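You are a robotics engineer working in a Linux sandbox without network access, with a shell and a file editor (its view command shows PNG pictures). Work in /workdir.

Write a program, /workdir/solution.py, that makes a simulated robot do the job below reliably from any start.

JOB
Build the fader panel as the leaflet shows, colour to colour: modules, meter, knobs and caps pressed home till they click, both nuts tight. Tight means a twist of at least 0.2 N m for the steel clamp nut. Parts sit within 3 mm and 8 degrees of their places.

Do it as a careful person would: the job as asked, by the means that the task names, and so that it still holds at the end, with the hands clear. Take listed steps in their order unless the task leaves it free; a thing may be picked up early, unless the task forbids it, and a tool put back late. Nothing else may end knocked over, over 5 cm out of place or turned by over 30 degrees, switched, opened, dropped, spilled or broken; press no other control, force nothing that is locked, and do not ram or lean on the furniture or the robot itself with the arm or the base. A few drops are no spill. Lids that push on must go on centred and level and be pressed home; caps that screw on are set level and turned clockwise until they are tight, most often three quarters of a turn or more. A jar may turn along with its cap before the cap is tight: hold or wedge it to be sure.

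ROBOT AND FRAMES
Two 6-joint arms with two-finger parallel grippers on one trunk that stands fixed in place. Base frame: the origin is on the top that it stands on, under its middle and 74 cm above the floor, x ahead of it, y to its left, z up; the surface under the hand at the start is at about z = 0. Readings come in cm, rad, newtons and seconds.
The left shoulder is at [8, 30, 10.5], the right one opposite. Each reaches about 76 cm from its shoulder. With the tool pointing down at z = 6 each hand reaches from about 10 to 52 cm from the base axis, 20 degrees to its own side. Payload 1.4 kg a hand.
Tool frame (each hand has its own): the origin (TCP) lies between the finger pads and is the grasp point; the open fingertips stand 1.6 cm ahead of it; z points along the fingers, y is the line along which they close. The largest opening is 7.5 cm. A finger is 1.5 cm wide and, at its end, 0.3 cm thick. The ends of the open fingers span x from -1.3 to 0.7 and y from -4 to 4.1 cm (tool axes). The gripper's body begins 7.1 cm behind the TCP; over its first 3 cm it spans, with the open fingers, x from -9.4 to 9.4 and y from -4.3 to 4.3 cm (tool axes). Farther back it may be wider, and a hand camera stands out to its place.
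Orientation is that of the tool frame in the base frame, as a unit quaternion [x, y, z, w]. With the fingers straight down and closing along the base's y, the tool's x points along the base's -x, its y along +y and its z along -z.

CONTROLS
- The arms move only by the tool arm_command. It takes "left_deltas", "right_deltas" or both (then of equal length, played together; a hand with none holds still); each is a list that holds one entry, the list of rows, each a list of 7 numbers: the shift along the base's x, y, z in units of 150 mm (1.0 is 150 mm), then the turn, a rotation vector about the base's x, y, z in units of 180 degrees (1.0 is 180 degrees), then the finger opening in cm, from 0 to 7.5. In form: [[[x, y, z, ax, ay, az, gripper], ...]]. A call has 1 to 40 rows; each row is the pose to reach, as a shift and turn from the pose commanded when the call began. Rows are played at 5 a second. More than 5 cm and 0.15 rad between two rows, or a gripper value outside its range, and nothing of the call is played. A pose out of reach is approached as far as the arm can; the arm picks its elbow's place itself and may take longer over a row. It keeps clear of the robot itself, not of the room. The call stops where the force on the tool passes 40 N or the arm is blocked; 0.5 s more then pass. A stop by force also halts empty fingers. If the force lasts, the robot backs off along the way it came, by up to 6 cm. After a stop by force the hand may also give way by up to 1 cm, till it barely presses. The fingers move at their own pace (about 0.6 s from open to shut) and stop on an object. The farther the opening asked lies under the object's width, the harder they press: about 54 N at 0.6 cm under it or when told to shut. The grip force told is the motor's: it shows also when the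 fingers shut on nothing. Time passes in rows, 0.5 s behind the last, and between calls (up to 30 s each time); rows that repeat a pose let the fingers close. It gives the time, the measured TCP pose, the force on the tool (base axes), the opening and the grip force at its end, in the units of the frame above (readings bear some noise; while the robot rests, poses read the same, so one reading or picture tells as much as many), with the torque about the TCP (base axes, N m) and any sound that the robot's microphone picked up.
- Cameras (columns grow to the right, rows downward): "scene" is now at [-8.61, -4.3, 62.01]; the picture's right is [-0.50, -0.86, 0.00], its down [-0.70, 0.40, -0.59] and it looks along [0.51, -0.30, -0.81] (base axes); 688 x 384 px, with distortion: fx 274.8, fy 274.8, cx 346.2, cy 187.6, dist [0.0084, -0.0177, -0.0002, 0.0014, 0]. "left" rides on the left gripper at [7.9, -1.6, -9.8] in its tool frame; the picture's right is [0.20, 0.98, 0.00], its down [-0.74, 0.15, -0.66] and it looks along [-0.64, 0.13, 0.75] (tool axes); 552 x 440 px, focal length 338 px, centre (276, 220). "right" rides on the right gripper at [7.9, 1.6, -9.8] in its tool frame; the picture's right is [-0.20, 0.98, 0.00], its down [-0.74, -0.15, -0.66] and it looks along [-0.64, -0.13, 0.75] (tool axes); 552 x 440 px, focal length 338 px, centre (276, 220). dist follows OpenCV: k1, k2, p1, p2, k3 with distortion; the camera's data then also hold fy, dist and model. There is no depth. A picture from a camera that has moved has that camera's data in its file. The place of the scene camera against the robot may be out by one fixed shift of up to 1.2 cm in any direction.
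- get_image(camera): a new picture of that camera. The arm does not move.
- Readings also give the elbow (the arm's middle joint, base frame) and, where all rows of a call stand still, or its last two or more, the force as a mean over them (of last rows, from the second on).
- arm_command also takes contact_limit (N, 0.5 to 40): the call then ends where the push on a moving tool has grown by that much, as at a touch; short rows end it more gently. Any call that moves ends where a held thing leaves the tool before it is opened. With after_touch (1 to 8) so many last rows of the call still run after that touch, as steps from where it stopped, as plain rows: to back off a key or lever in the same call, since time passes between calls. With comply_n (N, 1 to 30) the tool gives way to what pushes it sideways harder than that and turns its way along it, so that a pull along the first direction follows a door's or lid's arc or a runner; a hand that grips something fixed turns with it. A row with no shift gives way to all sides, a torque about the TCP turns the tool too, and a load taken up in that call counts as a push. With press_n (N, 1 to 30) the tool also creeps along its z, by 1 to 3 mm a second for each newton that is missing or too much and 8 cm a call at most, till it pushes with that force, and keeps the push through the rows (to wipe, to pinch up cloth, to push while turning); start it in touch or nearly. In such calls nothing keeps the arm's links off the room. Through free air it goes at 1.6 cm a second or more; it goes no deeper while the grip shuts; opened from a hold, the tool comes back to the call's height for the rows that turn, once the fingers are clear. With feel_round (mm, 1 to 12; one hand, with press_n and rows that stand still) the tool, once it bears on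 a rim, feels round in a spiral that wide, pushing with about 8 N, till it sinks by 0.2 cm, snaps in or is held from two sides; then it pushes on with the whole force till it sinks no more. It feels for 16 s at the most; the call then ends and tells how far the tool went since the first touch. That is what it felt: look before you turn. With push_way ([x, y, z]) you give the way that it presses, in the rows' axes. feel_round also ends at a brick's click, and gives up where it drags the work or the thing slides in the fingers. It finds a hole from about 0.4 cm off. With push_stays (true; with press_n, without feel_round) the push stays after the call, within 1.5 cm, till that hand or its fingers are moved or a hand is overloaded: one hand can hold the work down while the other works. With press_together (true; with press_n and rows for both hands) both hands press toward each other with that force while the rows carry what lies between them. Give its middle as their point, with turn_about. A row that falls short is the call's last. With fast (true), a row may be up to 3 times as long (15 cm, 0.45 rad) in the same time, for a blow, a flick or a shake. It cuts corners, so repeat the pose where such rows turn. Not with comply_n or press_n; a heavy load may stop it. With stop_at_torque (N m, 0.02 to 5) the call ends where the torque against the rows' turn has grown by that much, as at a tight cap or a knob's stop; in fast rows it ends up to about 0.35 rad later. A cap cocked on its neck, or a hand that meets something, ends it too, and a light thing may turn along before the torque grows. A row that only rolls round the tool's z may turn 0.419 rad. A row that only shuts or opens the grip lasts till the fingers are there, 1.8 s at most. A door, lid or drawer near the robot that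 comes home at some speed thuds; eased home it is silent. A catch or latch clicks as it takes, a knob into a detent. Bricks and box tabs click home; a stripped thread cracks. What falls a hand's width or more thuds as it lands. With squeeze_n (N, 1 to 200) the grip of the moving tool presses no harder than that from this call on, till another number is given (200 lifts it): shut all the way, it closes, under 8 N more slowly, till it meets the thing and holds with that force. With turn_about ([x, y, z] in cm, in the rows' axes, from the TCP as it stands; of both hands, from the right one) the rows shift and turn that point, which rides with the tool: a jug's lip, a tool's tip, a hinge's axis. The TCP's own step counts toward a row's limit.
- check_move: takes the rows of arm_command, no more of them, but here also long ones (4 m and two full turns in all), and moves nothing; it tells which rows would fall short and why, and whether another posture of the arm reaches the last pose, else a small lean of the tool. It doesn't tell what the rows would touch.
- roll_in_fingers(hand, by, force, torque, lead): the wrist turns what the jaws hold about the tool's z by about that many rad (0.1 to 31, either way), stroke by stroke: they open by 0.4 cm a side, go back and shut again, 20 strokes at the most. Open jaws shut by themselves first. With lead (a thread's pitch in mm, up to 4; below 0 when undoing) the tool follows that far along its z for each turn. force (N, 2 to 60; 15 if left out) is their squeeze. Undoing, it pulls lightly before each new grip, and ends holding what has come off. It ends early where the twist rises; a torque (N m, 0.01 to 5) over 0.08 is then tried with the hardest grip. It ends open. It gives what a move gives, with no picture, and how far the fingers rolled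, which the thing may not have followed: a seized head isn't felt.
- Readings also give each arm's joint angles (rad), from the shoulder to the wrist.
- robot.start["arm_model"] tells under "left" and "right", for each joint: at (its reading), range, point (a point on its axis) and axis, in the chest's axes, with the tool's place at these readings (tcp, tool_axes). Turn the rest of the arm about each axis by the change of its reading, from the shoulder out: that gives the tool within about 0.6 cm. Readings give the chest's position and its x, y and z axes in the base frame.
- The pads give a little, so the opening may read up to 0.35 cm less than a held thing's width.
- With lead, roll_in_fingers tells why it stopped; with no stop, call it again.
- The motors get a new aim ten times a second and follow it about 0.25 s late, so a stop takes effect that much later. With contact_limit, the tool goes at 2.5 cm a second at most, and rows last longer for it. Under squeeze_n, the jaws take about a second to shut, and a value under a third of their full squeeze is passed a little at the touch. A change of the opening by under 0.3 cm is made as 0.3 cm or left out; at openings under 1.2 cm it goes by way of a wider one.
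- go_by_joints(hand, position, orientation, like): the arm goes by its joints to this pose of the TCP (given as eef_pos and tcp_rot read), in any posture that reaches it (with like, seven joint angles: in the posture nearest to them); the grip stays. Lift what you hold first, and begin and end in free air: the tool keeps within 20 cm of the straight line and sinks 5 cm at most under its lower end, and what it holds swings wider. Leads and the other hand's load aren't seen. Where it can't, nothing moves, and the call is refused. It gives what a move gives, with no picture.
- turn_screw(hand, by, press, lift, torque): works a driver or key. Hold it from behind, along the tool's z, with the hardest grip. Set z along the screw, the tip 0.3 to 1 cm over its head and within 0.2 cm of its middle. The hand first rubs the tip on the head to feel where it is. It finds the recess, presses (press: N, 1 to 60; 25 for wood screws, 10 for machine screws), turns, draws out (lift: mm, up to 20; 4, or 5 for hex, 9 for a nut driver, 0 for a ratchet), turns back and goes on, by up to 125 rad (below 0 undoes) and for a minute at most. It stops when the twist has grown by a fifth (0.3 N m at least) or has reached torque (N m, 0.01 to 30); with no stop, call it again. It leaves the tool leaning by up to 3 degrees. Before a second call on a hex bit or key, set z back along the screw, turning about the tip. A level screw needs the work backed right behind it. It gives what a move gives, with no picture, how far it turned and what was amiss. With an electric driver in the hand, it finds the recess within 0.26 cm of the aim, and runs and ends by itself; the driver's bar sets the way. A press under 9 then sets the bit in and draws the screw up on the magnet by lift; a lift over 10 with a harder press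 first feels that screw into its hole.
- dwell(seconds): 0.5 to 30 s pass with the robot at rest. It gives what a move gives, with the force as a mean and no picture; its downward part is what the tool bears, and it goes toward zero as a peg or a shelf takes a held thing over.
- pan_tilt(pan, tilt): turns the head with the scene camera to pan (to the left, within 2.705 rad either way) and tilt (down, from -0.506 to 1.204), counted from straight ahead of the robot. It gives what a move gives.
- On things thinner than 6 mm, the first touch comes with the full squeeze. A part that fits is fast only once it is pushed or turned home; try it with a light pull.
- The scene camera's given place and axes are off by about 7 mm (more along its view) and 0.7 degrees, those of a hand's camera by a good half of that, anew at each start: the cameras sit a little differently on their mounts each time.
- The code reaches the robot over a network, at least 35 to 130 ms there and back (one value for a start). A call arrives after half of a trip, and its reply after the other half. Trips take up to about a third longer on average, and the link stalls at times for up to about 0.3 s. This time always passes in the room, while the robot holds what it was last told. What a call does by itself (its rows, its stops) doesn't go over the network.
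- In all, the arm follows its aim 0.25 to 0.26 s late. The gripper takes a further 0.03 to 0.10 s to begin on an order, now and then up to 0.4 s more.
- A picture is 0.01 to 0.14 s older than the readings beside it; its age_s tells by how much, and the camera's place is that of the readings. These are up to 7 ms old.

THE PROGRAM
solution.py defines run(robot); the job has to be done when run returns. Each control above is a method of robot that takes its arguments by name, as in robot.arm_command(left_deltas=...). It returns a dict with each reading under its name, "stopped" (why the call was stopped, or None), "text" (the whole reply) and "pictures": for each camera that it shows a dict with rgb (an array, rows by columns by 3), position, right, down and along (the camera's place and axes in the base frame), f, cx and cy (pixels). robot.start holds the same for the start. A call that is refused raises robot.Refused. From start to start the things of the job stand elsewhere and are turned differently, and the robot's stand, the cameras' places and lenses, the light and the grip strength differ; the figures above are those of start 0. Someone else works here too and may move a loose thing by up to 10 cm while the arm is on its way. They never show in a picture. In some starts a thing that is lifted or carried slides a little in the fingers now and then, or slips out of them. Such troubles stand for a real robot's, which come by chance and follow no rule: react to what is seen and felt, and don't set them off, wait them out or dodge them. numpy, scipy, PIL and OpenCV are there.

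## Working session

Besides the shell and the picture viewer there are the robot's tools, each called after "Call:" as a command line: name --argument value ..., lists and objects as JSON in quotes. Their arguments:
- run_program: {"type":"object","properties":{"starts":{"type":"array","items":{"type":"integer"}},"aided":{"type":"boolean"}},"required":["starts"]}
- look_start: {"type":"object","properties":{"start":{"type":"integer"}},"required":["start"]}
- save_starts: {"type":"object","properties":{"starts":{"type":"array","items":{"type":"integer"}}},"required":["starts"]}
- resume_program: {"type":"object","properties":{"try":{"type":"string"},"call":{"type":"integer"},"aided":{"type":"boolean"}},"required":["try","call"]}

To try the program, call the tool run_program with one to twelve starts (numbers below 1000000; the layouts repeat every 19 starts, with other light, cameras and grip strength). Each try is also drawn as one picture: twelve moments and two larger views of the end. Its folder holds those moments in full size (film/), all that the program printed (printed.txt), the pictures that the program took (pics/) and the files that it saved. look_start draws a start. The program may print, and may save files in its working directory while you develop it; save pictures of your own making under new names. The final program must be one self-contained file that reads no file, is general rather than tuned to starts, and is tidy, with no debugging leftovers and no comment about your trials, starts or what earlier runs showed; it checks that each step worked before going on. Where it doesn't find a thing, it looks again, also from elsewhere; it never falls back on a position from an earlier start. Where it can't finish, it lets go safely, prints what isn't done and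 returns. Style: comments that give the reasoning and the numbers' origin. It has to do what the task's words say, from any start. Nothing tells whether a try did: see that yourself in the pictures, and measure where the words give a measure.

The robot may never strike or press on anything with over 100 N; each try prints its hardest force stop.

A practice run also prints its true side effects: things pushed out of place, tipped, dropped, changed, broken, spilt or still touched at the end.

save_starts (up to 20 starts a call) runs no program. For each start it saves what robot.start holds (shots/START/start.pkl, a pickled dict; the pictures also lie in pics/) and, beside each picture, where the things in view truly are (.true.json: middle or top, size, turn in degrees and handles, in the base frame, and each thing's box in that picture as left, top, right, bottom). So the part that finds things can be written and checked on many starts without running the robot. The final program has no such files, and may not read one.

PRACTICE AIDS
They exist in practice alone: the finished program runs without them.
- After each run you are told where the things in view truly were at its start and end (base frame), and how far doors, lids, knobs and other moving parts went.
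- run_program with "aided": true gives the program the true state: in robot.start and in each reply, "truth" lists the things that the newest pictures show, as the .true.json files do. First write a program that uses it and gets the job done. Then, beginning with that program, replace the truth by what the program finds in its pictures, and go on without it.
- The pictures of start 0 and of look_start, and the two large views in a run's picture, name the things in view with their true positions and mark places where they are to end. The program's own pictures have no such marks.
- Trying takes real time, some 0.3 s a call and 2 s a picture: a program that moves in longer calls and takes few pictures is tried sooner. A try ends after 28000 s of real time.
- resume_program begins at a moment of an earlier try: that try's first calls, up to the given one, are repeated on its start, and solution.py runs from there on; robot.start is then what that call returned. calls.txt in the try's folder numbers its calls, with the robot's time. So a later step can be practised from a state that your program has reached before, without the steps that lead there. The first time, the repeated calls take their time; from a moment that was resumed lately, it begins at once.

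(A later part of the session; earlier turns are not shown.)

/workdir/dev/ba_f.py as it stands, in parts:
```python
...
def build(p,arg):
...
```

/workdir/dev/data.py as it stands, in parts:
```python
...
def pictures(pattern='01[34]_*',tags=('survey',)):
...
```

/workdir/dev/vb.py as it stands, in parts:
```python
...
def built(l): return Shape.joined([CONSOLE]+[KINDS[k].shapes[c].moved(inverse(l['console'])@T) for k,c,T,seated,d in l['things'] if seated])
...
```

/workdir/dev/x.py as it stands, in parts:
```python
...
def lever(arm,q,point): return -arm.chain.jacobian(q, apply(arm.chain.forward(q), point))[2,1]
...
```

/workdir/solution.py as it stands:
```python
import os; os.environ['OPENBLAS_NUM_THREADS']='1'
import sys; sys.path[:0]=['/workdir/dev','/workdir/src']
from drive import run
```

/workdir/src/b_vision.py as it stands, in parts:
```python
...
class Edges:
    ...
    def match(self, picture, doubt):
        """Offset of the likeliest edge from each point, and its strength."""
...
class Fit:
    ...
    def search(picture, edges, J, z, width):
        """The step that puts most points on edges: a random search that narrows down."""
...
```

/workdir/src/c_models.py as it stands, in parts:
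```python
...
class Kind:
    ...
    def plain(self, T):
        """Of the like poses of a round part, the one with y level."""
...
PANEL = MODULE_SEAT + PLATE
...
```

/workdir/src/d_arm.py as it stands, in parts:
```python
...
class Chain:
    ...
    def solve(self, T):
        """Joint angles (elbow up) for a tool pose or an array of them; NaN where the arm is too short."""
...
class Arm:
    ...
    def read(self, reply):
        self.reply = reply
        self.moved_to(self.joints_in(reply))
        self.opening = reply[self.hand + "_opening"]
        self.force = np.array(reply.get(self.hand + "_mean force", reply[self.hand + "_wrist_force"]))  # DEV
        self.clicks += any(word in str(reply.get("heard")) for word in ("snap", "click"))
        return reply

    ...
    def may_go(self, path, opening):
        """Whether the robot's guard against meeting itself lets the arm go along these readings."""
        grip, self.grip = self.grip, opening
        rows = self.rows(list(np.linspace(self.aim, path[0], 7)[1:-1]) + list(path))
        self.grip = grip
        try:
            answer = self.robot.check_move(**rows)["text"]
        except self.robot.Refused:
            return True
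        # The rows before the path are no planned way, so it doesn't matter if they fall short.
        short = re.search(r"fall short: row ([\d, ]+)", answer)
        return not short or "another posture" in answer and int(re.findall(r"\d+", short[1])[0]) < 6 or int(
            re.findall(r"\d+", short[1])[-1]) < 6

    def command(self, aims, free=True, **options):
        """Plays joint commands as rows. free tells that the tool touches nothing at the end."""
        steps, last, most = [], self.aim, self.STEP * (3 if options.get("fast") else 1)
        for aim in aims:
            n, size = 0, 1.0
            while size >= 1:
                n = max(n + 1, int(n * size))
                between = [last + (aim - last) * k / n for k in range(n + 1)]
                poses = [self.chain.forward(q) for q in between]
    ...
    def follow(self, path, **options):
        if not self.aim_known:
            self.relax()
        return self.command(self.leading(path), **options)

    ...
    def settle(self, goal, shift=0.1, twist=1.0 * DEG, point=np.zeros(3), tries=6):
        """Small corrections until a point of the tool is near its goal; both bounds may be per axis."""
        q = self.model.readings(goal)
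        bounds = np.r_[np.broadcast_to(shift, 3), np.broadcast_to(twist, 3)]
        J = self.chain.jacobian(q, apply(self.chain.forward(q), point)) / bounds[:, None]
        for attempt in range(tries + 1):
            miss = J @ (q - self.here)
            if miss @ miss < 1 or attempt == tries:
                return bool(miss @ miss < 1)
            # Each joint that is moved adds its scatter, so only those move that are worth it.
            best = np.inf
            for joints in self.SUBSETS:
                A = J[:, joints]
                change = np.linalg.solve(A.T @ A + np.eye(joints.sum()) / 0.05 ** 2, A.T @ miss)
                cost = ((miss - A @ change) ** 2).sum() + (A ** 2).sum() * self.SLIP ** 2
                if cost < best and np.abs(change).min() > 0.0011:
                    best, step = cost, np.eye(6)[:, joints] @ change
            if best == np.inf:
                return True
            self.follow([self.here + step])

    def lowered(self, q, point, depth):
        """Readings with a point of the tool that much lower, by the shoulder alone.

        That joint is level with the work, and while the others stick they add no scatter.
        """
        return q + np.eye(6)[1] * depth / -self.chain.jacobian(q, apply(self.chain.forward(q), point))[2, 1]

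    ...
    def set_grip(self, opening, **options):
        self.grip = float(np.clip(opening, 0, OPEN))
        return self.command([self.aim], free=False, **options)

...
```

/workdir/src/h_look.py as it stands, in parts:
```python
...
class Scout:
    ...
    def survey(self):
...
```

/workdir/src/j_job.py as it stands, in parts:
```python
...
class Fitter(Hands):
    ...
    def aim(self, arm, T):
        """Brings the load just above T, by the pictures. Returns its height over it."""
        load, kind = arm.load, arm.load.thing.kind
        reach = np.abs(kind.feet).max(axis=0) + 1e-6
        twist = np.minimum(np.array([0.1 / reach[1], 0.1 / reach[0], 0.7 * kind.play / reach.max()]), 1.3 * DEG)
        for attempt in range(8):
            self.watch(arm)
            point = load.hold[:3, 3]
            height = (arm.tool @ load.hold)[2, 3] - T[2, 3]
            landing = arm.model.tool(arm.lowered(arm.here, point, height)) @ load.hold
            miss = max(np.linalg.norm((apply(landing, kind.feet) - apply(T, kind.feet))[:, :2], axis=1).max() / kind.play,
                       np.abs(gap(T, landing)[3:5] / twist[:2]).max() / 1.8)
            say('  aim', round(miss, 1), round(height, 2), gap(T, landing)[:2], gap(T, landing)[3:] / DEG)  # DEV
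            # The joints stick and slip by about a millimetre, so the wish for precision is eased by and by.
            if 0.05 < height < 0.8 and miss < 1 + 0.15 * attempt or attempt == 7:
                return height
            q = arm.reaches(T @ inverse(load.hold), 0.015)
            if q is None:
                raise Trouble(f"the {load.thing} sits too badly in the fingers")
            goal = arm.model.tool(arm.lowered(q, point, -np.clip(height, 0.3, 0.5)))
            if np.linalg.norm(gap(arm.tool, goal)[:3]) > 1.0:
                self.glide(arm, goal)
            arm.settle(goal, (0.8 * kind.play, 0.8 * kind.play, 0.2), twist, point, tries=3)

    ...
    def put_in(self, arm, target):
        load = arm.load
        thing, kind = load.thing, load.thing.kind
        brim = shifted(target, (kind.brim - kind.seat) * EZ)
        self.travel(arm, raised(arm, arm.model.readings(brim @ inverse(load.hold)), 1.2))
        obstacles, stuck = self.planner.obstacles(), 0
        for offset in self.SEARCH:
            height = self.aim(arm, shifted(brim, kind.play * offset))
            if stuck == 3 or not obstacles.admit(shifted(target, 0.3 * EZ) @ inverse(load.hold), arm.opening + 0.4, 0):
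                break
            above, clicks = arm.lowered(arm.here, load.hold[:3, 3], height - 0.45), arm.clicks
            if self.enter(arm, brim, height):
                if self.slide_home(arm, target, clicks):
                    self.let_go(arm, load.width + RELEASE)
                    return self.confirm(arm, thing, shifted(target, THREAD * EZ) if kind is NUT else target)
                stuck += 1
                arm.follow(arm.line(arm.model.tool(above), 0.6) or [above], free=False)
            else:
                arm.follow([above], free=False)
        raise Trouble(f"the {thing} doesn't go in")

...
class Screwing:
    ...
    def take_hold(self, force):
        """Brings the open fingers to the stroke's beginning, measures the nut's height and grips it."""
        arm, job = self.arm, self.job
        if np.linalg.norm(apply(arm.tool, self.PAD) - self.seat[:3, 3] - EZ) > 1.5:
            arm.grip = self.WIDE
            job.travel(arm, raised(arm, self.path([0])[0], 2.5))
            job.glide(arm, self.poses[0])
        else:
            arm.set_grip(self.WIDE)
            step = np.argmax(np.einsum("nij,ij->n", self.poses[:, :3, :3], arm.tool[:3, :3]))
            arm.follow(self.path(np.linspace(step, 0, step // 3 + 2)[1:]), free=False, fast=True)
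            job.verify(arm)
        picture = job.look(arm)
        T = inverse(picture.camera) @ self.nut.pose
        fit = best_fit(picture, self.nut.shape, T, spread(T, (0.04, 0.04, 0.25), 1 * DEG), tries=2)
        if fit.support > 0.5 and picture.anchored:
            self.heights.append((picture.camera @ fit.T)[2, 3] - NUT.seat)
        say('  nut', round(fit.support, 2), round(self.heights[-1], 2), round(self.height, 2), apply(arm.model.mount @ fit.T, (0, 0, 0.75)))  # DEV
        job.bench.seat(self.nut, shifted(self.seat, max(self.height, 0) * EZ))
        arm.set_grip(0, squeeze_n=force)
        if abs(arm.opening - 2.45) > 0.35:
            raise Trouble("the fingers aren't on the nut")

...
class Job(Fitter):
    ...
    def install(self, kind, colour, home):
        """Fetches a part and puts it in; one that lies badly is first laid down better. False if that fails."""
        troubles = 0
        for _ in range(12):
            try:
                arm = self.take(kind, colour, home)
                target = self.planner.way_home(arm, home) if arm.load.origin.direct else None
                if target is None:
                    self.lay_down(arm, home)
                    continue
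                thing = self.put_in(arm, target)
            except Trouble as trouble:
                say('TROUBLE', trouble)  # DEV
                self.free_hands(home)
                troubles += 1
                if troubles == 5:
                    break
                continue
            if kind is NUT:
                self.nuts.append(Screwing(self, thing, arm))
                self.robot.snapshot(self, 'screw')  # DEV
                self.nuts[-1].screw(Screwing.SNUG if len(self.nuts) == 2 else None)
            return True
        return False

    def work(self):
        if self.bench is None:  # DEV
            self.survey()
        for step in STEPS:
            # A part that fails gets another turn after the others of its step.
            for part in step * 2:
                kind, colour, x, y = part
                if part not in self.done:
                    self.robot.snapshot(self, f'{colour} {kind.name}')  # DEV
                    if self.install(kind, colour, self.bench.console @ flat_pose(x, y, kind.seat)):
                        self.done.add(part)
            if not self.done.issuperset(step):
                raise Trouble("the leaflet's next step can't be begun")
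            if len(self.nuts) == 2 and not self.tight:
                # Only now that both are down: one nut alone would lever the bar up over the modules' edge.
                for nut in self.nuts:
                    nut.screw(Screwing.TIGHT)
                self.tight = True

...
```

```bash
cd /workdir
python - <<'E'
s=open('src/d_arm.py').read()
old=s[s.index("            # Each joint that is moved adds its scatter"):s.index("    def lowered(")]
new='''            # Each joint that is moved adds its scatter, so only those move that are worth it.
            best, step = miss @ miss, None
            for joints in self.SUBSETS:
                A = J[:, joints]
                change = np.linalg.solve(A.T @ A + np.eye(joints.sum()) / 0.05 ** 2, A.T @ miss)
                cost = ((miss - A @ change) ** 2).sum() + (A ** 2).sum() * self.SLIP ** 2
                if cost < best and np.abs(change).min() > 0.0011:
                    best, step = cost, np.eye(6)[:, joints] @ change
            if step is None:
                return
            self.follow([self.here + step])

'''
s=s.replace(old,new)
s=s.replace('''        for attempt in range(tries + 1):
            miss = J @ (q - self.here)
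            if miss @ miss < 1 or attempt == tries:
                return bool(miss @ miss < 1)
''','''        for _ in range(tries):
            miss = J @ (q - self.here)
            if miss @ miss < 1:
                return
''')
old=s[s.index("        # The rows before the path are no planned way"):s.index("    def command(")]
print(old)
open('src/d_arm.py','w').write(s)
E
grep -rh "fall short" runs/023*/dev.txt runs/024*/*.txt 2>/dev/null | cut -c1-420 | sort | uniq | head -8; grep -n "settle(" src/*.py
```

```text
        # The rows before the path are no planned way, so it doesn't matter if they fall short.
        short = re.search(r"fall short: row ([\d, ]+)", answer)
        return not short or "another posture" in answer and int(re.findall(r"\d+", short[1])[0]) < 6 or int(
            re.findall(r"\d+", short[1])[-1]) < 6


-135 12 3 left hand would fall short: row 2 (row 2: the arm would meet the robot's body; short by 4.5 cm and 0.0 rad; no clear posture reaches the last pose from here; it does with the tool turned by [-0.192, 0.192, 0.0] rad about the base axes)
-135 13 27 left hand would fall short: row 1, 2 (row 1: the arm would meet the robot's body; short by 4.1 cm and 0.506 rad; no clear posture reaches the last pose from here)
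-135 16 27 left hand would fall short: row 1, 2 (row 1: the arm would meet the robot's body; short by 1.9 cm and 0.297 rad; no clear posture reaches the last pose from here)
-135 19 27 left hand would fall short: row 1, 2 (row 1: the arm would meet the robot's body; short by 0.5 cm and 0.087 rad; no clear posture reaches the last pose from here; it does with the tool turned by [0.367, 0.367, 0.0] rad about the base axes)
-135 4 11 left hand would fall short: row 1, 2 (row 1: the arm would meet the robot's body; short by 0.6 cm and 0.035 rad; no clear posture reaches the last pose from here; it does with the tool turned by [-0.524, 0.0, 0.0] rad about the base axes)
-135 4 8 left hand would fall short: row 1, 2 (row 1: the arm would meet the robot's body; short by 1.4 cm and 0.087 rad; no clear posture reaches the last pose from here; it does with the tool turned by [-0.524, 0.0, 0.0] rad about the base axes)
-135 9 3 left hand would fall short: row 1, 2 (row 1: the arm would meet the robot's body; short by 2.8 cm and 0.157 rad; no clear posture reaches the last pose from here; it does with the tool turned by [-0.367, 0.367, 0.0] rad about the base axes)
-180 12 3 left hand would fall short: row 2 (row 2: the arm would meet the robot's body; short by 2.3 cm and 0.0 rad; no clear posture reaches the last pose from here; it does with the tool turned by [-0.192, 0.192, 0.0] rad about the base axes)
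src/d_arm.py:327:    def settle(self, goal, shift=0.1, twist=1.0 * DEG, point=np.zeros(3), tries=6):
src/i_hands.py:42:        arm.settle(move.pick, (0.15, 0.15, 0.1), 1.5 * DEG, tries=3)
src/j_job.py:35:            arm.settle(goal, (0.8 * kind.play, 0.8 * kind.play, 0.2), twist, point, tries=3)
```

```bash
cd /workdir && python - <<'E'
s=open('src/d_arm.py').read()
old=s[s.index("        # The rows before the path are no planned way"):s.index("    def command(")]
new='''        short = re.search(r"fall short: row ([\\d, ]+)", answer)
        if not short:
            return True
        # The five rows before the path are no planned way, so it doesn't matter if they are barred.
        numbers = [int(n) for n in short[1].replace(",", " ").split()]
        return numbers[-1] <= 5 or numbers[0] <= 5 and "another posture" in answer

'''
s=s.replace(old,new)
open('src/d_arm.py','w').write(s)
s=open('src/j_job.py').read()
s=s.replace("""        twist = np.minimum(np.array([0.1 / reach[1], 0.1 / reach[0], 0.7 * kind.play / reach.max()]), 1.3 * DEG)
""","""        # A small part may lean a little, which leaves the last corrections to the wrist with its shorter lever.
        twist = np.minimum(np.array([0.1 / reach[1], 0.1 / reach[0], 0.7 * kind.play / reach.max()]),
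                           (2.0 if kind.small else 1.3) * DEG)
""")
s=s.replace("if 0.05 < height < 0.8 and miss","if 0.1 < height < 1.0 and miss")
s=s.replace("-np.clip(height, 0.3, 0.5)))","-np.clip(height, 0.45, 0.65)))")
s=s.replace("(0.8 * kind.play, 0.8 * kind.play, 0.2), twist, point, tries=3)","(0.8 * kind.play, 0.8 * kind.play, 0.3), twist, point, tries=4)")
s=s.replace("point, height - 0.45), arm.clicks","point, height - 0.55), arm.clicks").replace("height - 0.45), arm.clicks","height - 0.55), arm.clicks")
s=s.replace("""        arm.set_grip(0, squeeze_n=force)
        if abs(arm.opening - 2.45)""","""        arm.settle(self.poses[0], (0.3, 0.3, 0.2), 4 * DEG, self.PAD, tries=2)
        arm.set_grip(0, squeeze_n=force)
        if abs(arm.opening - 2.45)""")
open('src/j_job.py','w').write(s)
E
cat > dev/build.py <<'E'
"""Concatenates src/*.py into one file: build.py [out]"""
import glob,re,sys,ast
head=open('/workdir/src/HEAD.txt').read()
parts=[]
for f in sorted(glob.glob('/workdir/src/?_*.py')):
    lines=[l for l in open(f).read().split('\n') if not l.rstrip().endswith('# DEV') and not re.match(r'from ._\w+ import \*',l)]
    parts.append('\n'.join(lines).strip('\n'))
text=head+'\n'+'\n\n\n'.join(parts)+'\n'
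text=text.replace('            self.survey()\n        for step','        self.survey()\n        for step')
ast.parse(text)
assert 'say(' not in text and 'DEV' not in text and 'snapshot' not in text
open(sys.argv[1] if len(sys.argv)>1 else '/workdir/built.py','w').write(text); print(len(text.split('\n')),'lines')
E
cat > src/HEAD.txt <<'E'
"""Builds the fader panel: four modules, the meter, the clamp bar with its two nuts, knobs and caps.

The arms' readings are off by up to a centimetre and the parts fit to half a millimetre, so
the work goes by the hand cameras. Edge models of the console and the parts are fitted to
their pictures. Sightings of the console calibrate each arm; over the console, one picture
shows both the held part and its place, which takes the arm's errors out of the aim.

Each part is looked at from close by, taken, aimed, dipped to see whether it enters, pressed
until it clicks, and looked at once more after the fingers have left. A part that lies on its
side or beyond the right arm's reach is first laid down better.
"""
E
python dev/build.py; cp solution.py dev/stub.py; cat > dev/sum.py <<'E'
"""sum.py RUNPREFIX : one-paragraph summary of each try"""
import sys,glob,re
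for d in sorted(glob.glob(f'/workdir/runs/{sys.argv[1]}*'),key=lambda d:int(d.split('start')[1])):
    try: L=open(d+'/dev.txt').read().split('\n')
    except OSError: continue
    n=lambda w: sum(w in l for l in L)
    print(d.split('/')[-1],'|',L[-2][:90],'| dips',n('## dip'),'confirm',n(' confirm'),'lay',n('lay down'),'aims',n('  aim'),'thud',n('thud'),'stops',n('stopped in row'),'short',n('out of reach'),'sweeps',n(' sweep'))
    if len(sys.argv)<3:
        part=''
        for l in L:
            if '=====' in l: part=l.split('=====')[1].split('cpu')[0]
            if 'TROUBLE' in l or 'STOPPED' in l or 'Error' in l: print('     ',l[:130],'<',part)
E
free -m
```

```text
2695 lines
               total        used        free      shared  buff/cache   available
Mem:            3984         380        3506          13         323        3604
Swap:              0           0           0
```

Call:
run_program --starts '[0,1,2,3,4,5,7,8]'

```text
start 0: the program ran to its end; ended at 1415 s after 1211 calls; force stops 0; side effects: none; picture: runs/029_start0/film.png
truly, at the start (base frame, cm): module clamp bar middle [46.5, -13.5, 2.3], turned -90.0 degrees; red channel module middle [29.5, -36.5, 3.1], turned -90.0 degrees; red gain knob middle [16.8, -53.8, 0.8], turned 94.0 degrees; red fader cap middle [11.9, 7.9, 0.7], turned -85.0 degrees; red square keycap middle [41.9, 7.6, 1.6], turned -147.0 degrees; yellow channel module middle [29.5, -44.5, 3.1], turned -90.0 degrees; yellow gain knob middle [44.8, 24.9, 0.9], turned 49.0 degrees; yellow fader cap middle [44.4, -56.1, 1.7], turned 49.0 degrees; yellow square keycap middle [49.9, -54.8, 1.6], turned -16.0 degrees; blue channel module middle [29.5, 11.5, 3.1], turned -90.0 degrees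; blue fader cap middle [46.7, -39.7, 1.7], turned 44.0 degrees; blue square keycap middle [45.6, 19.5, 1.6], turned 130.0 degrees; green channel module middle [29.5, 3.5, 3.1], turned -90.0 degrees; green gain knob middle [47.0, 12.1, 1.9], turned -18.0 degrees; green fader cap middle [40.3, -52.6, 1.7], turned 116.0 degrees; green square keycap middle [22.9, 20.4, 1.6], turned -57.0 degrees
truly, at the end (base frame, cm): module clamp bar middle [38.3, -13.5, 5.2], turned -90.0 degrees; red channel module middle [30.0, -7.2, 4.1], turned -90.0 degrees; red gain knob middle [35.3, -7.2, 5.8], turned -100.0 degrees; red fader cap middle [27.4, -7.2, 5.6], turned -90.0 degrees; red square keycap middle [23.3, -7.2, 5.5], turned 179.0 degrees; yellow channel module middle [30.0, -11.4, 4.1], turned -90.0 degrees; yellow gain knob middle [35.3, -11.4, 5.8], turned -120.0 degrees; yellow fader cap middle [27.4, -11.4, 5.6], turned 91.0 degrees; yellow square keycap middle [23.3, -11.4, 5.5], turned -1.0 degrees; blue channel module middle [30.0, -15.6, 4.1], turned -90.0 degrees; blue gain knob middle [35.3, -15.6, 5.8], turned -104.0 degrees; blue fader cap middle [27.4, -15.6, 5.6], turned 91.0 degrees; blue square keycap middle [23.3, -15.6, 5.5], turned -89.0 degrees; green channel module middle [30.0, -19.8, 4.1], turned -90.0 degrees; green gain knob middle [35.3, -19.8, 5.8], turned -132.0 degrees; green fader cap middle [27.4, -19.8, 5.6], turned 90.0 degrees
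UNDONE []

start 1: the program ran to its end; ended at 1241 s after 2347 calls; force stops 0; side effects: none; picture: runs/029_start1/film.png
truly, at the start (base frame, cm): module clamp bar middle [46.5, -13.5, 2.3], turned -90.0 degrees; red channel module middle [29.5, -36.5, 3.1], turned -90.0 degrees; red gain knob middle [14.6, -52.6, 0.9], turned -47.0 degrees; red fader cap middle [4.3, 7.9, 0.7], turned 131.0 degrees; red square keycap middle [32.3, 17.3, 1.6], turned -120.0 degrees; yellow channel module middle [29.5, -44.5, 3.1], turned -90.0 degrees; yellow gain knob middle [36.3, 24.6, 0.9], turned -164.0 degrees; yellow fader cap middle [49.9, -54.3, 1.7], turned -27.0 degrees; yellow square keycap middle [45.6, -52.8, 1.6], turned 146.0 degrees; blue channel module middle [29.5, 11.5, 3.1], turned -90.0 degrees; blue gain knob middle [16.4, -24.7, 0.9], turned 40.0 degrees; blue fader cap middle [49.1, -39.3, 1.7], turned 171.0 degrees; blue square keycap middle [41.0, 14.3, 1.6], turned -149.0 degrees; green channel module middle [29.5, 3.5, 3.1], turned -90.0 degrees; green gain knob middle [44.1, 8.7, 1.9], turned 101.0 degrees; green fader cap middle [42.3, -42.1, 1.7], turned -12.0 degrees
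truly, at the end (base frame, cm): module clamp bar middle [38.3, -13.4, 5.2], turned 90.0 degrees; red channel module middle [30.0, -7.2, 4.1], turned -90.0 degrees; red gain knob middle [35.3, -7.2, 5.8], turned 59.0 degrees; red fader cap middle [4.3, 7.9, 0.7], turned 131.0 degrees; red square keycap middle [32.3, 17.3, 1.6], turned -120.0 degrees; yellow channel module middle [30.0, -11.4, 4.1], turned -90.0 degrees; yellow gain knob middle [35.3, -11.4, 5.8], turned 59.0 degrees; yellow fader cap middle [49.9, -54.3, 1.7], turned -28.0 degrees; yellow square keycap middle [45.6, -52.8, 1.6], turned 146.0 degrees; blue channel module middle [30.0, -15.6, 4.1], turned -90.0 degrees; blue gain knob middle [35.3, -15.6, 5.8], turned 39.0 degrees; blue fader cap middle [49.1, -39.3, 1.7], turned 171.0 degrees; blue square keycap middle [41.0, 14.3, 1.6], turned -149.0 degrees; green channel module middle [30.0, -19.8, 4.1], turned -90.0 degrees; green gain knob middle [44.1, 8.7, 1.9], turned 101.0 degrees; green fader cap middle [42.3, -42.1, 1.7], turned -12.0 degrees
STOPPED the leaflet's next step can't be begun
UNDONE ['green knob', 'red fader cap', 'yellow fader cap', 'blue fader cap', 'green fader cap', 'red keycap', 'yellow keycap', 'blue keycap', 'green keycap']

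start 2: the program ran to its end; ended at 363 s after 323 calls; force stops 0; side effects: none; picture: runs/029_start2/film.png
truly, at the start (base frame, cm): module clamp bar middle [46.5, -13.5, 2.3], turned -90.0 degrees; red channel module middle [29.5, -36.5, 3.1], turned -90.0 degrees; red fader cap middle [11.5, 4.8, 0.7], turned -144.0 degrees; red square keycap middle [30.0, 23.2, 1.6], turned -96.0 degrees; yellow channel module middle [29.5, -44.5, 3.1], turned -90.0 degrees; yellow gain knob middle [40.3, 22.0, 1.9], turned -115.0 degrees; yellow fader cap middle [39.0, -49.3, 1.7], turned -99.0 degrees; yellow square keycap middle [49.3, -39.1, 1.6], turned -57.0 degrees; blue channel module middle [29.5, 11.5, 3.1], turned -90.0 degrees; blue fader cap middle [40.9, -45.8, 1.7], turned -57.0 degrees; blue square keycap middle [34.1, 33.1, 0.6], turned -16.0 degrees; green channel module middle [29.5, 3.5, 3.1], turned -90.0 degrees; green gain knob middle [47.1, 26.0, 0.9], turned -156.0 degrees; green fader cap middle [46.1, -54.2, 1.7], turned 69.0 degrees; green square keycap middle [7.0, 6.9, 0.6], turned -108.0 degrees; needle meter middle [45.7, -30.5, 2.8], turned -90.0 degrees
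truly, at the end (base frame, cm): module clamp bar middle [38.2, -13.4, 5.2], turned 90.0 degrees; red channel module middle [30.0, -7.2, 4.1], turned -90.0 degrees; red gain knob middle [16.6, -53.1, 0.8], turned 83.0 degrees; red fader cap middle [11.5, 4.8, 0.7], turned -144.0 degrees; red square keycap middle [30.0, 23.2, 1.6], turned -96.0 degrees; yellow channel module middle [30.0, -11.4, 4.1], turned -90.0 degrees; yellow gain knob middle [40.3, 22.0, 1.9], turned -115.0 degrees; yellow fader cap middle [39.0, -49.3, 1.7], turned -99.0 degrees; yellow square keycap middle [49.3, -39.1, 1.6], turned -57.0 degrees; blue channel module middle [30.0, -15.6, 4.1], turned -90.0 degrees; blue fader cap middle [40.9, -45.8, 1.7], turned -57.0 degrees; blue square keycap middle [34.1, 33.1, 0.6], turned -16.0 degrees; green channel module middle [30.0, -19.8, 4.1], turned -90.0 degrees; green gain knob middle [47.1, 26.0, 0.9], turned -156.0 degrees; green fader cap middle [46.1, -54.2, 1.7], turned 69.0 degrees; green square keycap middle [7.0, 6.9, 0.6], turned -108.0 degrees
STOPPED the fingers aren't on the nut
UNDONE ['nut', 'nut', 'red knob', 'yellow knob', 'blue knob', 'green knob', 'red fader cap', 'yellow fader cap', 'blue fader cap', 'green fader cap', 'red keycap', 'yellow keycap', 'blue keycap', 'green keycap', 'tightening the nuts']

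start 3: the program ran to its end; ended at 1586 s after 1143 calls; force stops 0; side effects: none; picture: runs/029_start3/film.png
truly, at the start (base frame, cm): module clamp bar middle [46.5, -23.5, 2.3], turned -90.0 degrees; red channel module middle [29.5, -46.5, 3.1], turned -90.0 degrees; red gain knob middle [14.7, -44.4, 0.9], turned -25.0 degrees; red fader cap middle [5.9, 8.0, 0.7], turned 61.0 degrees; red square keycap middle [48.5, -0.2, 1.6], turned -8.0 degrees; yellow channel module middle [29.5, -54.5, 3.1], turned -90.0 degrees; yellow gain knob middle [34.2, 13.2, 1.9], turned -13.0 degrees; yellow fader cap middle [48.2, -46.2, 1.7], turned -7.0 degrees; blue channel module middle [29.5, 1.5, 3.1], turned -90.0 degrees; blue gain knob middle [13.9, -56.5, 0.9], turned 151.0 degrees; blue fader cap middle [29.5, -64.8, 1.7], turned -81.0 degrees; blue square keycap middle [44.5, -1.1, 1.6], turned 35.0 degrees; green channel module middle [29.5, -6.5, 3.1], turned -90.0 degrees; green gain knob middle [48.8, 13.0, 1.9], turned 8.0 degrees; green fader cap middle [39.8, -62.6, 1.7], turned -126.0 degrees; green square keycap middle [7.8, -8.6, 0.6], turned 148.0 degrees
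truly, at the end (base frame, cm): module clamp bar middle [38.3, -23.5, 5.2], turned -90.0 degrees; red channel module middle [30.0, -17.2, 4.1], turned -90.0 degrees; red gain knob middle [35.3, -17.2, 5.8], turned -25.0 degrees; red fader cap middle [27.4, -17.2, 5.6], turned 90.0 degrees; red square keycap middle [23.3, -17.2, 5.5], turned 91.0 degrees; yellow channel module middle [30.0, -21.4, 4.1], turned -90.0 degrees; yellow gain knob middle [35.3, -21.4, 5.8], turned -14.0 degrees; yellow fader cap middle [27.4, -21.4, 5.6], turned -90.0 degrees; yellow square keycap middle [34.5, -50.7, 2.0], turned 4.0 degrees; blue channel module middle [30.0, -25.6, 4.1], turned -90.0 degrees; blue gain knob middle [35.3, -25.6, 5.8], turned 151.0 degrees; blue fader cap middle [27.4, -25.6, 5.6], turned -90.0 degrees; blue square keycap middle [23.3, -25.6, 5.5], turned 90.0 degrees; green channel module middle [30.0, -29.8, 4.1], turned -90.0 degrees; green gain knob middle [35.3, -29.8, 5.8], turned 167.0 degrees; green fader cap middle [27.4, -29.8, 5.6], turned -91.0 degrees
STOPPED the leaflet's next step can't be begun
UNDONE ['yellow keycap']

start 4: the program ran to its end; ended at 1068 s after 785 calls; force stops 0; side effects: none; picture: runs/029_start4/film.png
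truly, at the start (base frame, cm): module clamp bar middle [46.5, -8.5, 2.3], turned -90.0 degrees; red channel module middle [30.5, -29.4, 3.1], turned 93.0 degrees; red gain knob middle [13.9, -23.8, 0.9], turned 28.0 degrees; red fader cap middle [13.0, 16.6, 0.7], turned 77.0 degrees; red square keycap middle [51.4, 15.1, 1.0], turned -77.0 degrees; yellow channel module middle [29.5, -39.5, 3.1], turned -90.0 degrees; yellow gain knob middle [47.9, 19.9, 1.9], turned -8.0 degrees; yellow fader cap middle [41.5, -35.2, 1.7], turned -80.0 degrees; yellow square keycap middle [48.0, -37.7, 1.6], turned 107.0 degrees; blue channel module middle [29.5, 16.5, 3.1], turned -90.0 degrees; blue fader cap middle [46.5, -42.0, 1.7], turned 86.0 degrees; blue square keycap middle [30.1, 38.5, 0.6], turned 12.0 degrees; green channel module middle [29.5, 8.5, 3.1], turned -90.0 degrees; green gain knob middle [50.2, 25.8, 1.9], turned 106.0 degrees; green fader cap middle [41.9, -48.8, 1.7], turned -43.0 degrees; green square keycap middle [16.8, 7.3, 1.0], turned 4.0 degrees
truly, at the end (base frame, cm): module clamp bar middle [38.4, -8.4, 5.5], turned 90.0 degrees; red channel module middle [30.0, -2.2, 4.1], turned -90.0 degrees; red gain knob middle [13.9, -23.8, 0.9], turned 28.0 degrees; red fader cap middle [13.0, 16.6, 0.7], turned 77.0 degrees; red square keycap middle [51.4, 15.1, 1.0], turned -77.0 degrees; yellow channel module middle [30.0, -6.4, 4.1], turned -90.0 degrees; yellow gain knob middle [47.9, 19.9, 1.9], turned -8.0 degrees; yellow fader cap middle [41.5, -35.2, 1.7], turned -80.0 degrees; yellow square keycap middle [48.0, -37.7, 1.6], turned 107.0 degrees; blue channel module middle [30.0, -10.6, 4.1], turned -90.0 degrees; blue fader cap middle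 [46.5, -42.0, 1.7], turned 86.0 degrees; blue square keycap middle [30.1, 38.5, 0.6], turned 12.0 degrees; green channel module middle [30.0, -14.8, 4.1], turned -90.0 degrees; green gain knob middle [50.2, 25.8, 1.9], turned 106.0 degrees; green fader cap middle [41.9, -48.8, 1.7], turned -43.0 degrees; green square keycap middle [16.8, 7.3, 1.0], turned 4.0 degrees
STOPPED the fingers aren't on the nut
UNDONE ['nut', 'red knob', 'yellow knob', 'blue knob', 'green knob', 'red fader cap', 'yellow fader cap', 'blue fader cap', 'green fader cap', 'red keycap', 'yellow keycap', 'blue keycap', 'green keycap', 'tightening the nuts']

start 5: the program ran to its end; ended at 2548 s after 1474 calls; force stops 0; side effects: none; picture: runs/029_start5/film.png
truly, at the start (base frame, cm): module clamp bar middle [46.5, -3.5, 2.3], turned -90.0 degrees; red channel module middle [29.5, -26.5, 3.1], turned -90.0 degrees; red gain knob middle [14.9, -23.2, 0.9], turned 130.0 degrees; red fader cap middle [13.0, 10.6, 0.7], turned -169.0 degrees; red square keycap middle [43.5, 39.8, 0.6], turned -150.0 degrees; yellow channel module middle [34.4, -39.7, 3.1], turned -22.0 degrees; yellow gain knob middle [40.6, 15.5, 1.9], turned -87.0 degrees; yellow fader cap middle [42.9, -13.5, 1.7], turned -160.0 degrees; yellow square keycap middle [42.2, -47.7, 1.0], turned -111.0 degrees; blue channel module middle [29.5, 21.5, 3.1], turned -90.0 degrees; blue gain knob middle [14.4, -19.4, 0.9], turned -130.0 degrees; blue fader cap middle [46.9, -30.8, 1.7], turned 34.0 degrees; blue square keycap middle [40.6, 21.8, 1.6], turned -75.0 degrees; green channel module middle [29.5, 13.5, 3.1], turned -90.0 degrees; green gain knob middle [41.6, 35.2, 0.9], turned -103.0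 degrees; green fader cap middle [52.4, -45.6, 0.7], turned -151.0 degrees
truly, at the end (base frame, cm): module clamp bar middle [38.3, -3.4, 5.6], turned -90.0 degrees; red channel module middle [30.0, 2.8, 4.1], turned -90.0 degrees; red gain knob middle [14.9, -23.2, 0.9], turned 130.0 degrees; red fader cap middle [13.0, 10.6, 0.7], turned -169.0 degrees; red square keycap middle [43.5, 39.8, 0.6], turned -150.0 degrees; yellow channel module middle [30.0, -1.4, 4.1], turned -90.0 degrees; yellow gain knob middle [40.6, 15.5, 1.9], turned -87.0 degrees; yellow fader cap middle [42.9, -13.5, 1.7], turned -160.0 degrees; yellow square keycap middle [42.2, -47.7, 1.0], turned -111.0 degrees; blue channel module middle [30.0, -5.6, 4.1], turned -90.0 degrees; blue gain knob middle [14.4, -19.4, 0.9], turned -130.0 degrees; blue fader cap middle [46.9, -30.8, 1.7], turned 34.0 degrees; blue square keycap middle [40.6, 21.8, 1.6], turned -74.0 degrees; green channel module middle [30.0, -9.8, 4.1], turned -90.0 degrees; green gain knob middle [41.6, 35.2, 0.9], turned -103.0 degrees; green fader cap middle [52.4, -45.6, 0.7], turned -151.0 degrees
STOPPED the leaflet's next step can't be begun
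UNDONE ['nut', 'red knob', 'yellow knob', 'blue knob', 'green knob', 'red fader cap', 'yellow fader cap', 'blue fader cap', 'green fader cap', 'red keycap', 'yellow keycap', 'blue keycap', 'green keycap', 'tightening the nuts']

start 7: the program ran to its end; ended at 392 s after 334 calls; force stops 0; side effects: none; picture: runs/029_start7/film.png
truly, at the start (base frame, cm): module clamp bar middle [46.5, -13.5, 2.3], turned -90.0 degrees; red channel module middle [29.5, -36.5, 3.1], turned -90.0 degrees; red gain knob middle [26.7, -49.4, 1.9], turned -58.0 degrees; red fader cap middle [13.7, 6.2, 0.7], turned 135.0 degrees; red square keycap middle [32.8, 31.5, 0.6], turned 17.0 degrees; yellow channel module middle [29.5, -44.5, 3.1], turned -90.0 degrees; yellow gain knob middle [50.3, 7.1, 1.9], turned 75.0 degrees; yellow fader cap middle [36.2, -52.8, 1.7], turned -39.0 degrees; yellow square keycap middle [46.7, -51.1, 1.6], turned -25.0 degrees; blue channel module middle [29.5, 11.5, 3.1], turned -90.0 degrees; blue gain knob middle [16.9, -33.8, 0.8], turned -91.0 degrees; blue fader cap middle [51.5, -48.8, 1.2], turned 114.0 degrees; blue square keycap middle [45.8, 24.5, 1.0], turned 80.0 degrees; green channel module middle [29.5, 3.5, 3.1], turned -90.0 degrees; green gain knob middle [45.4, 27.6, 0.9], turned -10.0 degrees; green fader cap middle [45.7, -56.4, 1.7], turned -135.0 degrees
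truly, at the end (base frame, cm): module clamp bar middle [38.2, -13.6, 5.2], turned -90.0 degrees; red channel module middle [30.0, -7.2, 4.1], turned -90.0 degrees; red gain knob middle [26.7, -49.4, 1.9], turned -58.0 degrees; red fader cap middle [13.7, 6.2, 0.7], turned 135.0 degrees; red square keycap middle [32.8, 31.5, 0.6], turned 17.0 degrees; yellow channel module middle [30.0, -11.4, 4.1], turned -90.0 degrees; yellow gain knob middle [50.3, 7.1, 1.9], turned 75.0 degrees; yellow fader cap middle [36.2, -52.8, 1.7], turned -39.0 degrees; yellow square keycap middle [46.7, -51.1, 1.6], turned -25.0 degrees; blue channel module middle [30.0, -15.6, 4.1], turned -90.0 degrees; blue gain knob middle [16.9, -33.8, 0.8], turned -91.0 degrees; blue fader cap middle [51.5, -48.9, 1.2], turned 113.0 degrees; blue square keycap middle [45.8, 24.5, 1.0], turned 80.0 degrees; green channel module middle [30.0, -19.8, 4.1], turned -90.0 degrees; green gain knob middle [45.4, 27.6, 0.9], turned -10.0 degrees; green fader cap middle [45.7, -56.4, 1.7], turned -135.0 degrees
STOPPED the fingers aren't on the nut
UNDONE ['nut', 'nut', 'red knob', 'yellow knob', 'blue knob', 'green knob', 'red fader cap', 'yellow fader cap', 'blue fader cap', 'green fader cap', 'red keycap', 'yellow keycap', 'blue keycap', 'green keycap', 'tightening the nuts']

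start 8: the program ran to its end; ended at 1573 s after 1522 calls; force stops 0; side effects: none; picture: runs/029_start8/film.png
truly, at the start (base frame, cm): module clamp bar middle [46.5, -3.5, 2.3], turned -90.0 degrees; red channel module middle [29.5, -26.5, 3.1], turned -90.0 degrees; red fader cap middle [3.0, 11.0, 0.7], turned 0.0 degrees; red square keycap middle [38.6, 39.6, 0.6], turned -26.0 degrees; yellow channel module middle [29.5, -34.5, 3.1], turned -90.0 degrees; yellow gain knob middle [40.2, 34.8, 0.9], turned 9.0 degrees; yellow fader cap middle [32.1, -39.8, 1.7], turned 171.0 degrees; yellow square keycap middle [40.3, -45.3, 1.6], turned 94.0 degrees; blue channel module middle [29.5, 21.5, 3.1], turned -90.0 degrees; blue fader cap middle [47.7, -44.3, 1.7], turned 1.0 degrees; blue square keycap middle [33.1, 29.1, 1.6], turned -180.0 degrees; green channel module middle [29.5, 13.5, 3.1], turned -90.0 degrees; green gain knob middle [46.6, 29.5, 1.9], turned -94.0 degrees; green fader cap middle [37.0, -44.5, 1.7], turned -9.0 degrees; green square keycap middle [15.8, 13.5, 0.6], turned 73.0 degrees; needle meter middle [45.5, -25.3, 2.8], turned 81.0 degrees
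truly, at the end (base frame, cm): module clamp bar middle [38.3, -3.4, 5.2], turned -90.0 degrees; red channel module middle [30.0, 2.8, 4.1], turned -90.0 degrees; red gain knob middle [35.3, 2.8, 5.8], turned 112.0 degrees; red fader cap middle [27.4, 2.8, 5.6], turned -90.0 degrees; red square keycap middle [23.3, 2.8, 5.5], turned -179.0 degrees; yellow channel module middle [30.0, -1.4, 4.1], turned -90.0 degrees; yellow gain knob middle [35.3, -1.4, 5.8], turned 146.0 degrees; yellow fader cap middle [27.4, -1.4, 5.6], turned -91.0 degrees; yellow square keycap middle [23.3, -1.4, 5.5], turned -91.0 degrees; blue channel module middle [30.0, -5.6, 4.1], turned -90.0 degrees; blue gain knob middle [35.3, -5.6, 5.8], turned 127.0 degrees; blue fader cap middle [27.4, -5.6, 5.6], turned 91.0 degrees; blue square keycap middle [23.3, -5.6, 5.5], turned 91.0 degrees; green channel module middle [30.0, -9.8, 4.1], turned -90.0 degrees; green gain knob middle [35.3, -9.8, 5.8], turned -80.0 degrees; green fader cap middle [27.4, -9.8, 5.6], turned -91.0 degrees
UNDONE []
```

```bash
cd /workdir
python dev/sum.py 029 | cut -c1-200
```

```text
029_start0 | 1211 1415s UNDONE [] cpu 93 | dips 23 confirm 20 lay 4 aims 76 thud 0 stops 0 short 0 sweeps 0
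      113 152s TROUBLE the yellow module has left the fingers <  yellow module 
      830 1015s TROUBLE the yellow knob sits too badly in the fingers <  yellow knob 
029_start1 | 2347 1241s UNDONE ['green knob', 'red fader cap', 'yellow fader cap', 'blue fader cap', 'g | dips 11 confirm 11 lay 0 aims 27 thud 0 stops 0 short 0 sweeps 0
      867 780s TROUBLE no sure way to take the blue knob <  blue knob 
      1163 821s TROUBLE no sure way to take the blue knob <  blue knob 
      1459 862s TROUBLE no sure way to take the blue knob <  blue knob 
      1755 903s TROUBLE no sure way to take the blue knob <  blue knob 
      2051 944s TROUBLE no sure way to take the blue knob <  blue knob 
      2067 966s TROUBLE no sure way to take the green knob <  green knob 
      2083 984s TROUBLE no sure way to take the green knob <  green knob 
      2106 1010s TROUBLE no sure way to take the green knob <  green knob 
      2125 1033s TROUBLE no sure way to take the green knob <  green knob 
      2147 1058s TROUBLE no sure way to take the green knob <  green knob 
      2247 1114s TROUBLE no sure way to take the green knob <  green knob 
      2280 1155s TROUBLE no sure way to take the green knob <  green knob 
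      2308 1189s TROUBLE no sure way to take the green knob <  green knob 
      2327 1211s TROUBLE no sure way to take the green knob <  green knob 
      2346 1234s TROUBLE no sure way to take the green knob <  green knob 
      2346 1234s STOPPED the leaflet's next step can't be begun Traceback (most recent call last): <  green knob 
029_start2 | 323 363s UNDONE ['nut', 'nut', 'red knob', 'yellow knob', 'blue knob', 'green knob', 'red  | dips 7 confirm 7 lay 0 aims 23 thud 0 stops 0 short 0 sweeps 0
      291 322s TROUBLE the fingers aren't on the nut <  screw 
      300 333s TROUBLE the fingers aren't on the nut <  screw 
      310 345s TROUBLE the fingers aren't on the nut <  screw 
      319 357s TROUBLE the fingers aren't on the nut <  screw 
      322 360s STOPPED the fingers aren't on the nut Traceback (most recent call last): <  screw 
029_start3 | 1143 1586s UNDONE ['yellow keycap'] cpu 139 | dips 19 confirm 19 lay 3 aims 54 thud 0 stops 0 short 0 sweeps 0
      844 962s TROUBLE no sure way to take the yellow keycap <  yellow keycap 
      860 996s TROUBLE no sure way to take the yellow keycap <  yellow keycap 
      876 1020s TROUBLE no sure way to take the yellow keycap <  yellow keycap 
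      892 1051s TROUBLE no sure way to take the yellow keycap <  yellow keycap 
      908 1084s TROUBLE no sure way to take the yellow keycap <  yellow keycap 
      995 1190s TROUBLE no sure way to take the yellow keycap <  yellow keycap 
      1046 1302s TROUBLE no sure way to take the yellow fader cap <  yellow keycap 
      1078 1389s TROUBLE no sure way to take the yellow fader cap <  yellow keycap 
      1110 1478s TROUBLE no sure way to take the yellow fader cap <  yellow keycap 
      1142 1582s TROUBLE no sure way to take the yellow fader cap <  yellow keycap 
      1142 1582s STOPPED the leaflet's next step can't be begun Traceback (most recent call last): <  yellow keycap 
029_start4 | 785 1068s UNDONE ['nut', 'red knob', 'yellow knob', 'blue knob', 'green knob', 'red fader  | dips 16 confirm 8 lay 1 aims 49 thud 0 stops 1 short 0 sweeps 6
      388 490s TROUBLE the clamp bar is nowhere to be seen <  None clamp bar 
      480 679s TROUBLE the clamp bar is nowhere to be seen <  None clamp bar 
      550 755s TROUBLE the nut sits too badly in the fingers <  None nut 
      754 1027s TROUBLE the fingers aren't on the nut <  screw 
      763 1038s TROUBLE the fingers aren't on the nut <  screw 
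      772 1047s TROUBLE the fingers aren't on the nut <  screw 
      781 1059s TROUBLE the fingers aren't on the nut <  screw 
      784 1063s STOPPED the fingers aren't on the nut Traceback (most recent call last): <  screw 
029_start5 | 1474 2548s UNDONE ['nut', 'red knob', 'yellow knob', 'blue knob', 'green knob', 'red fader | dips 16 confirm 9 lay 2 aims 41 thud 0 stops 0 short 14 sweeps 24
      467 587s TROUBLE the nut doesn't go in <  None nut 
      526 635s TROUBLE the nut doesn't go in <  None nut 
      556 666s TROUBLE the nut hasn't stayed in its place <  None nut 
      647 869s TROUBLE the nut is nowhere to be seen <  None nut 
      797 1192s TROUBLE the nut is nowhere to be seen <  None nut 
      913 1421s TROUBLE the nut is nowhere to be seen <  None nut 
      1039 1670s TROUBLE the nut is nowhere to be seen <  None nut 
      1170 1926s TROUBLE the nut is nowhere to be seen <  None nut 
      1341 2281s TROUBLE the nut is nowhere to be seen <  None nut 
      1473 2544s TROUBLE the nut is nowhere to be seen <  None nut 
      1473 2544s STOPPED the leaflet's next step can't be begun Traceback (most recent call last): <  None nut 
029_start7 | 334 392s UNDONE ['nut', 'nut', 'red knob', 'yellow knob', 'blue knob', 'green knob', 'red  | dips 9 confirm 7 lay 0 aims 26 thud 0 stops 0 short 0 sweeps 0
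      303 350s TROUBLE the fingers aren't on the nut <  screw 
      312 362s TROUBLE the fingers aren't on the nut <  screw 
      321 373s TROUBLE the fingers aren't on the nut <  screw 
      330 385s TROUBLE the fingers aren't on the nut <  screw 
      333 388s STOPPED the fingers aren't on the nut Traceback (most recent call last): <  screw 
029_start8 | 1522 1573s UNDONE [] cpu 111 | dips 38 confirm 20 lay 4 aims 105 thud 0 stops 0 short 0 sweeps 2
      470 520s TROUBLE the clamp bar doesn't go in <  None clamp bar 
      486 537s TROUBLE the fingers didn't get the clamp bar as planned <  None clamp bar 
      858 1010s TROUBLE no sure way to take the red knob <  red knob 
      874 1034s TROUBLE no sure way to take the red knob <  red knob 
      890 1057s TROUBLE no sure way to take the red knob <  red knob 
      906 1080s TROUBLE no sure way to take the red knob <  red knob 
      922 1104s TROUBLE no sure way to take the red knob <  red knob 
      1064 1169s TROUBLE no sure way to take the blue knob <  blue knob 
```

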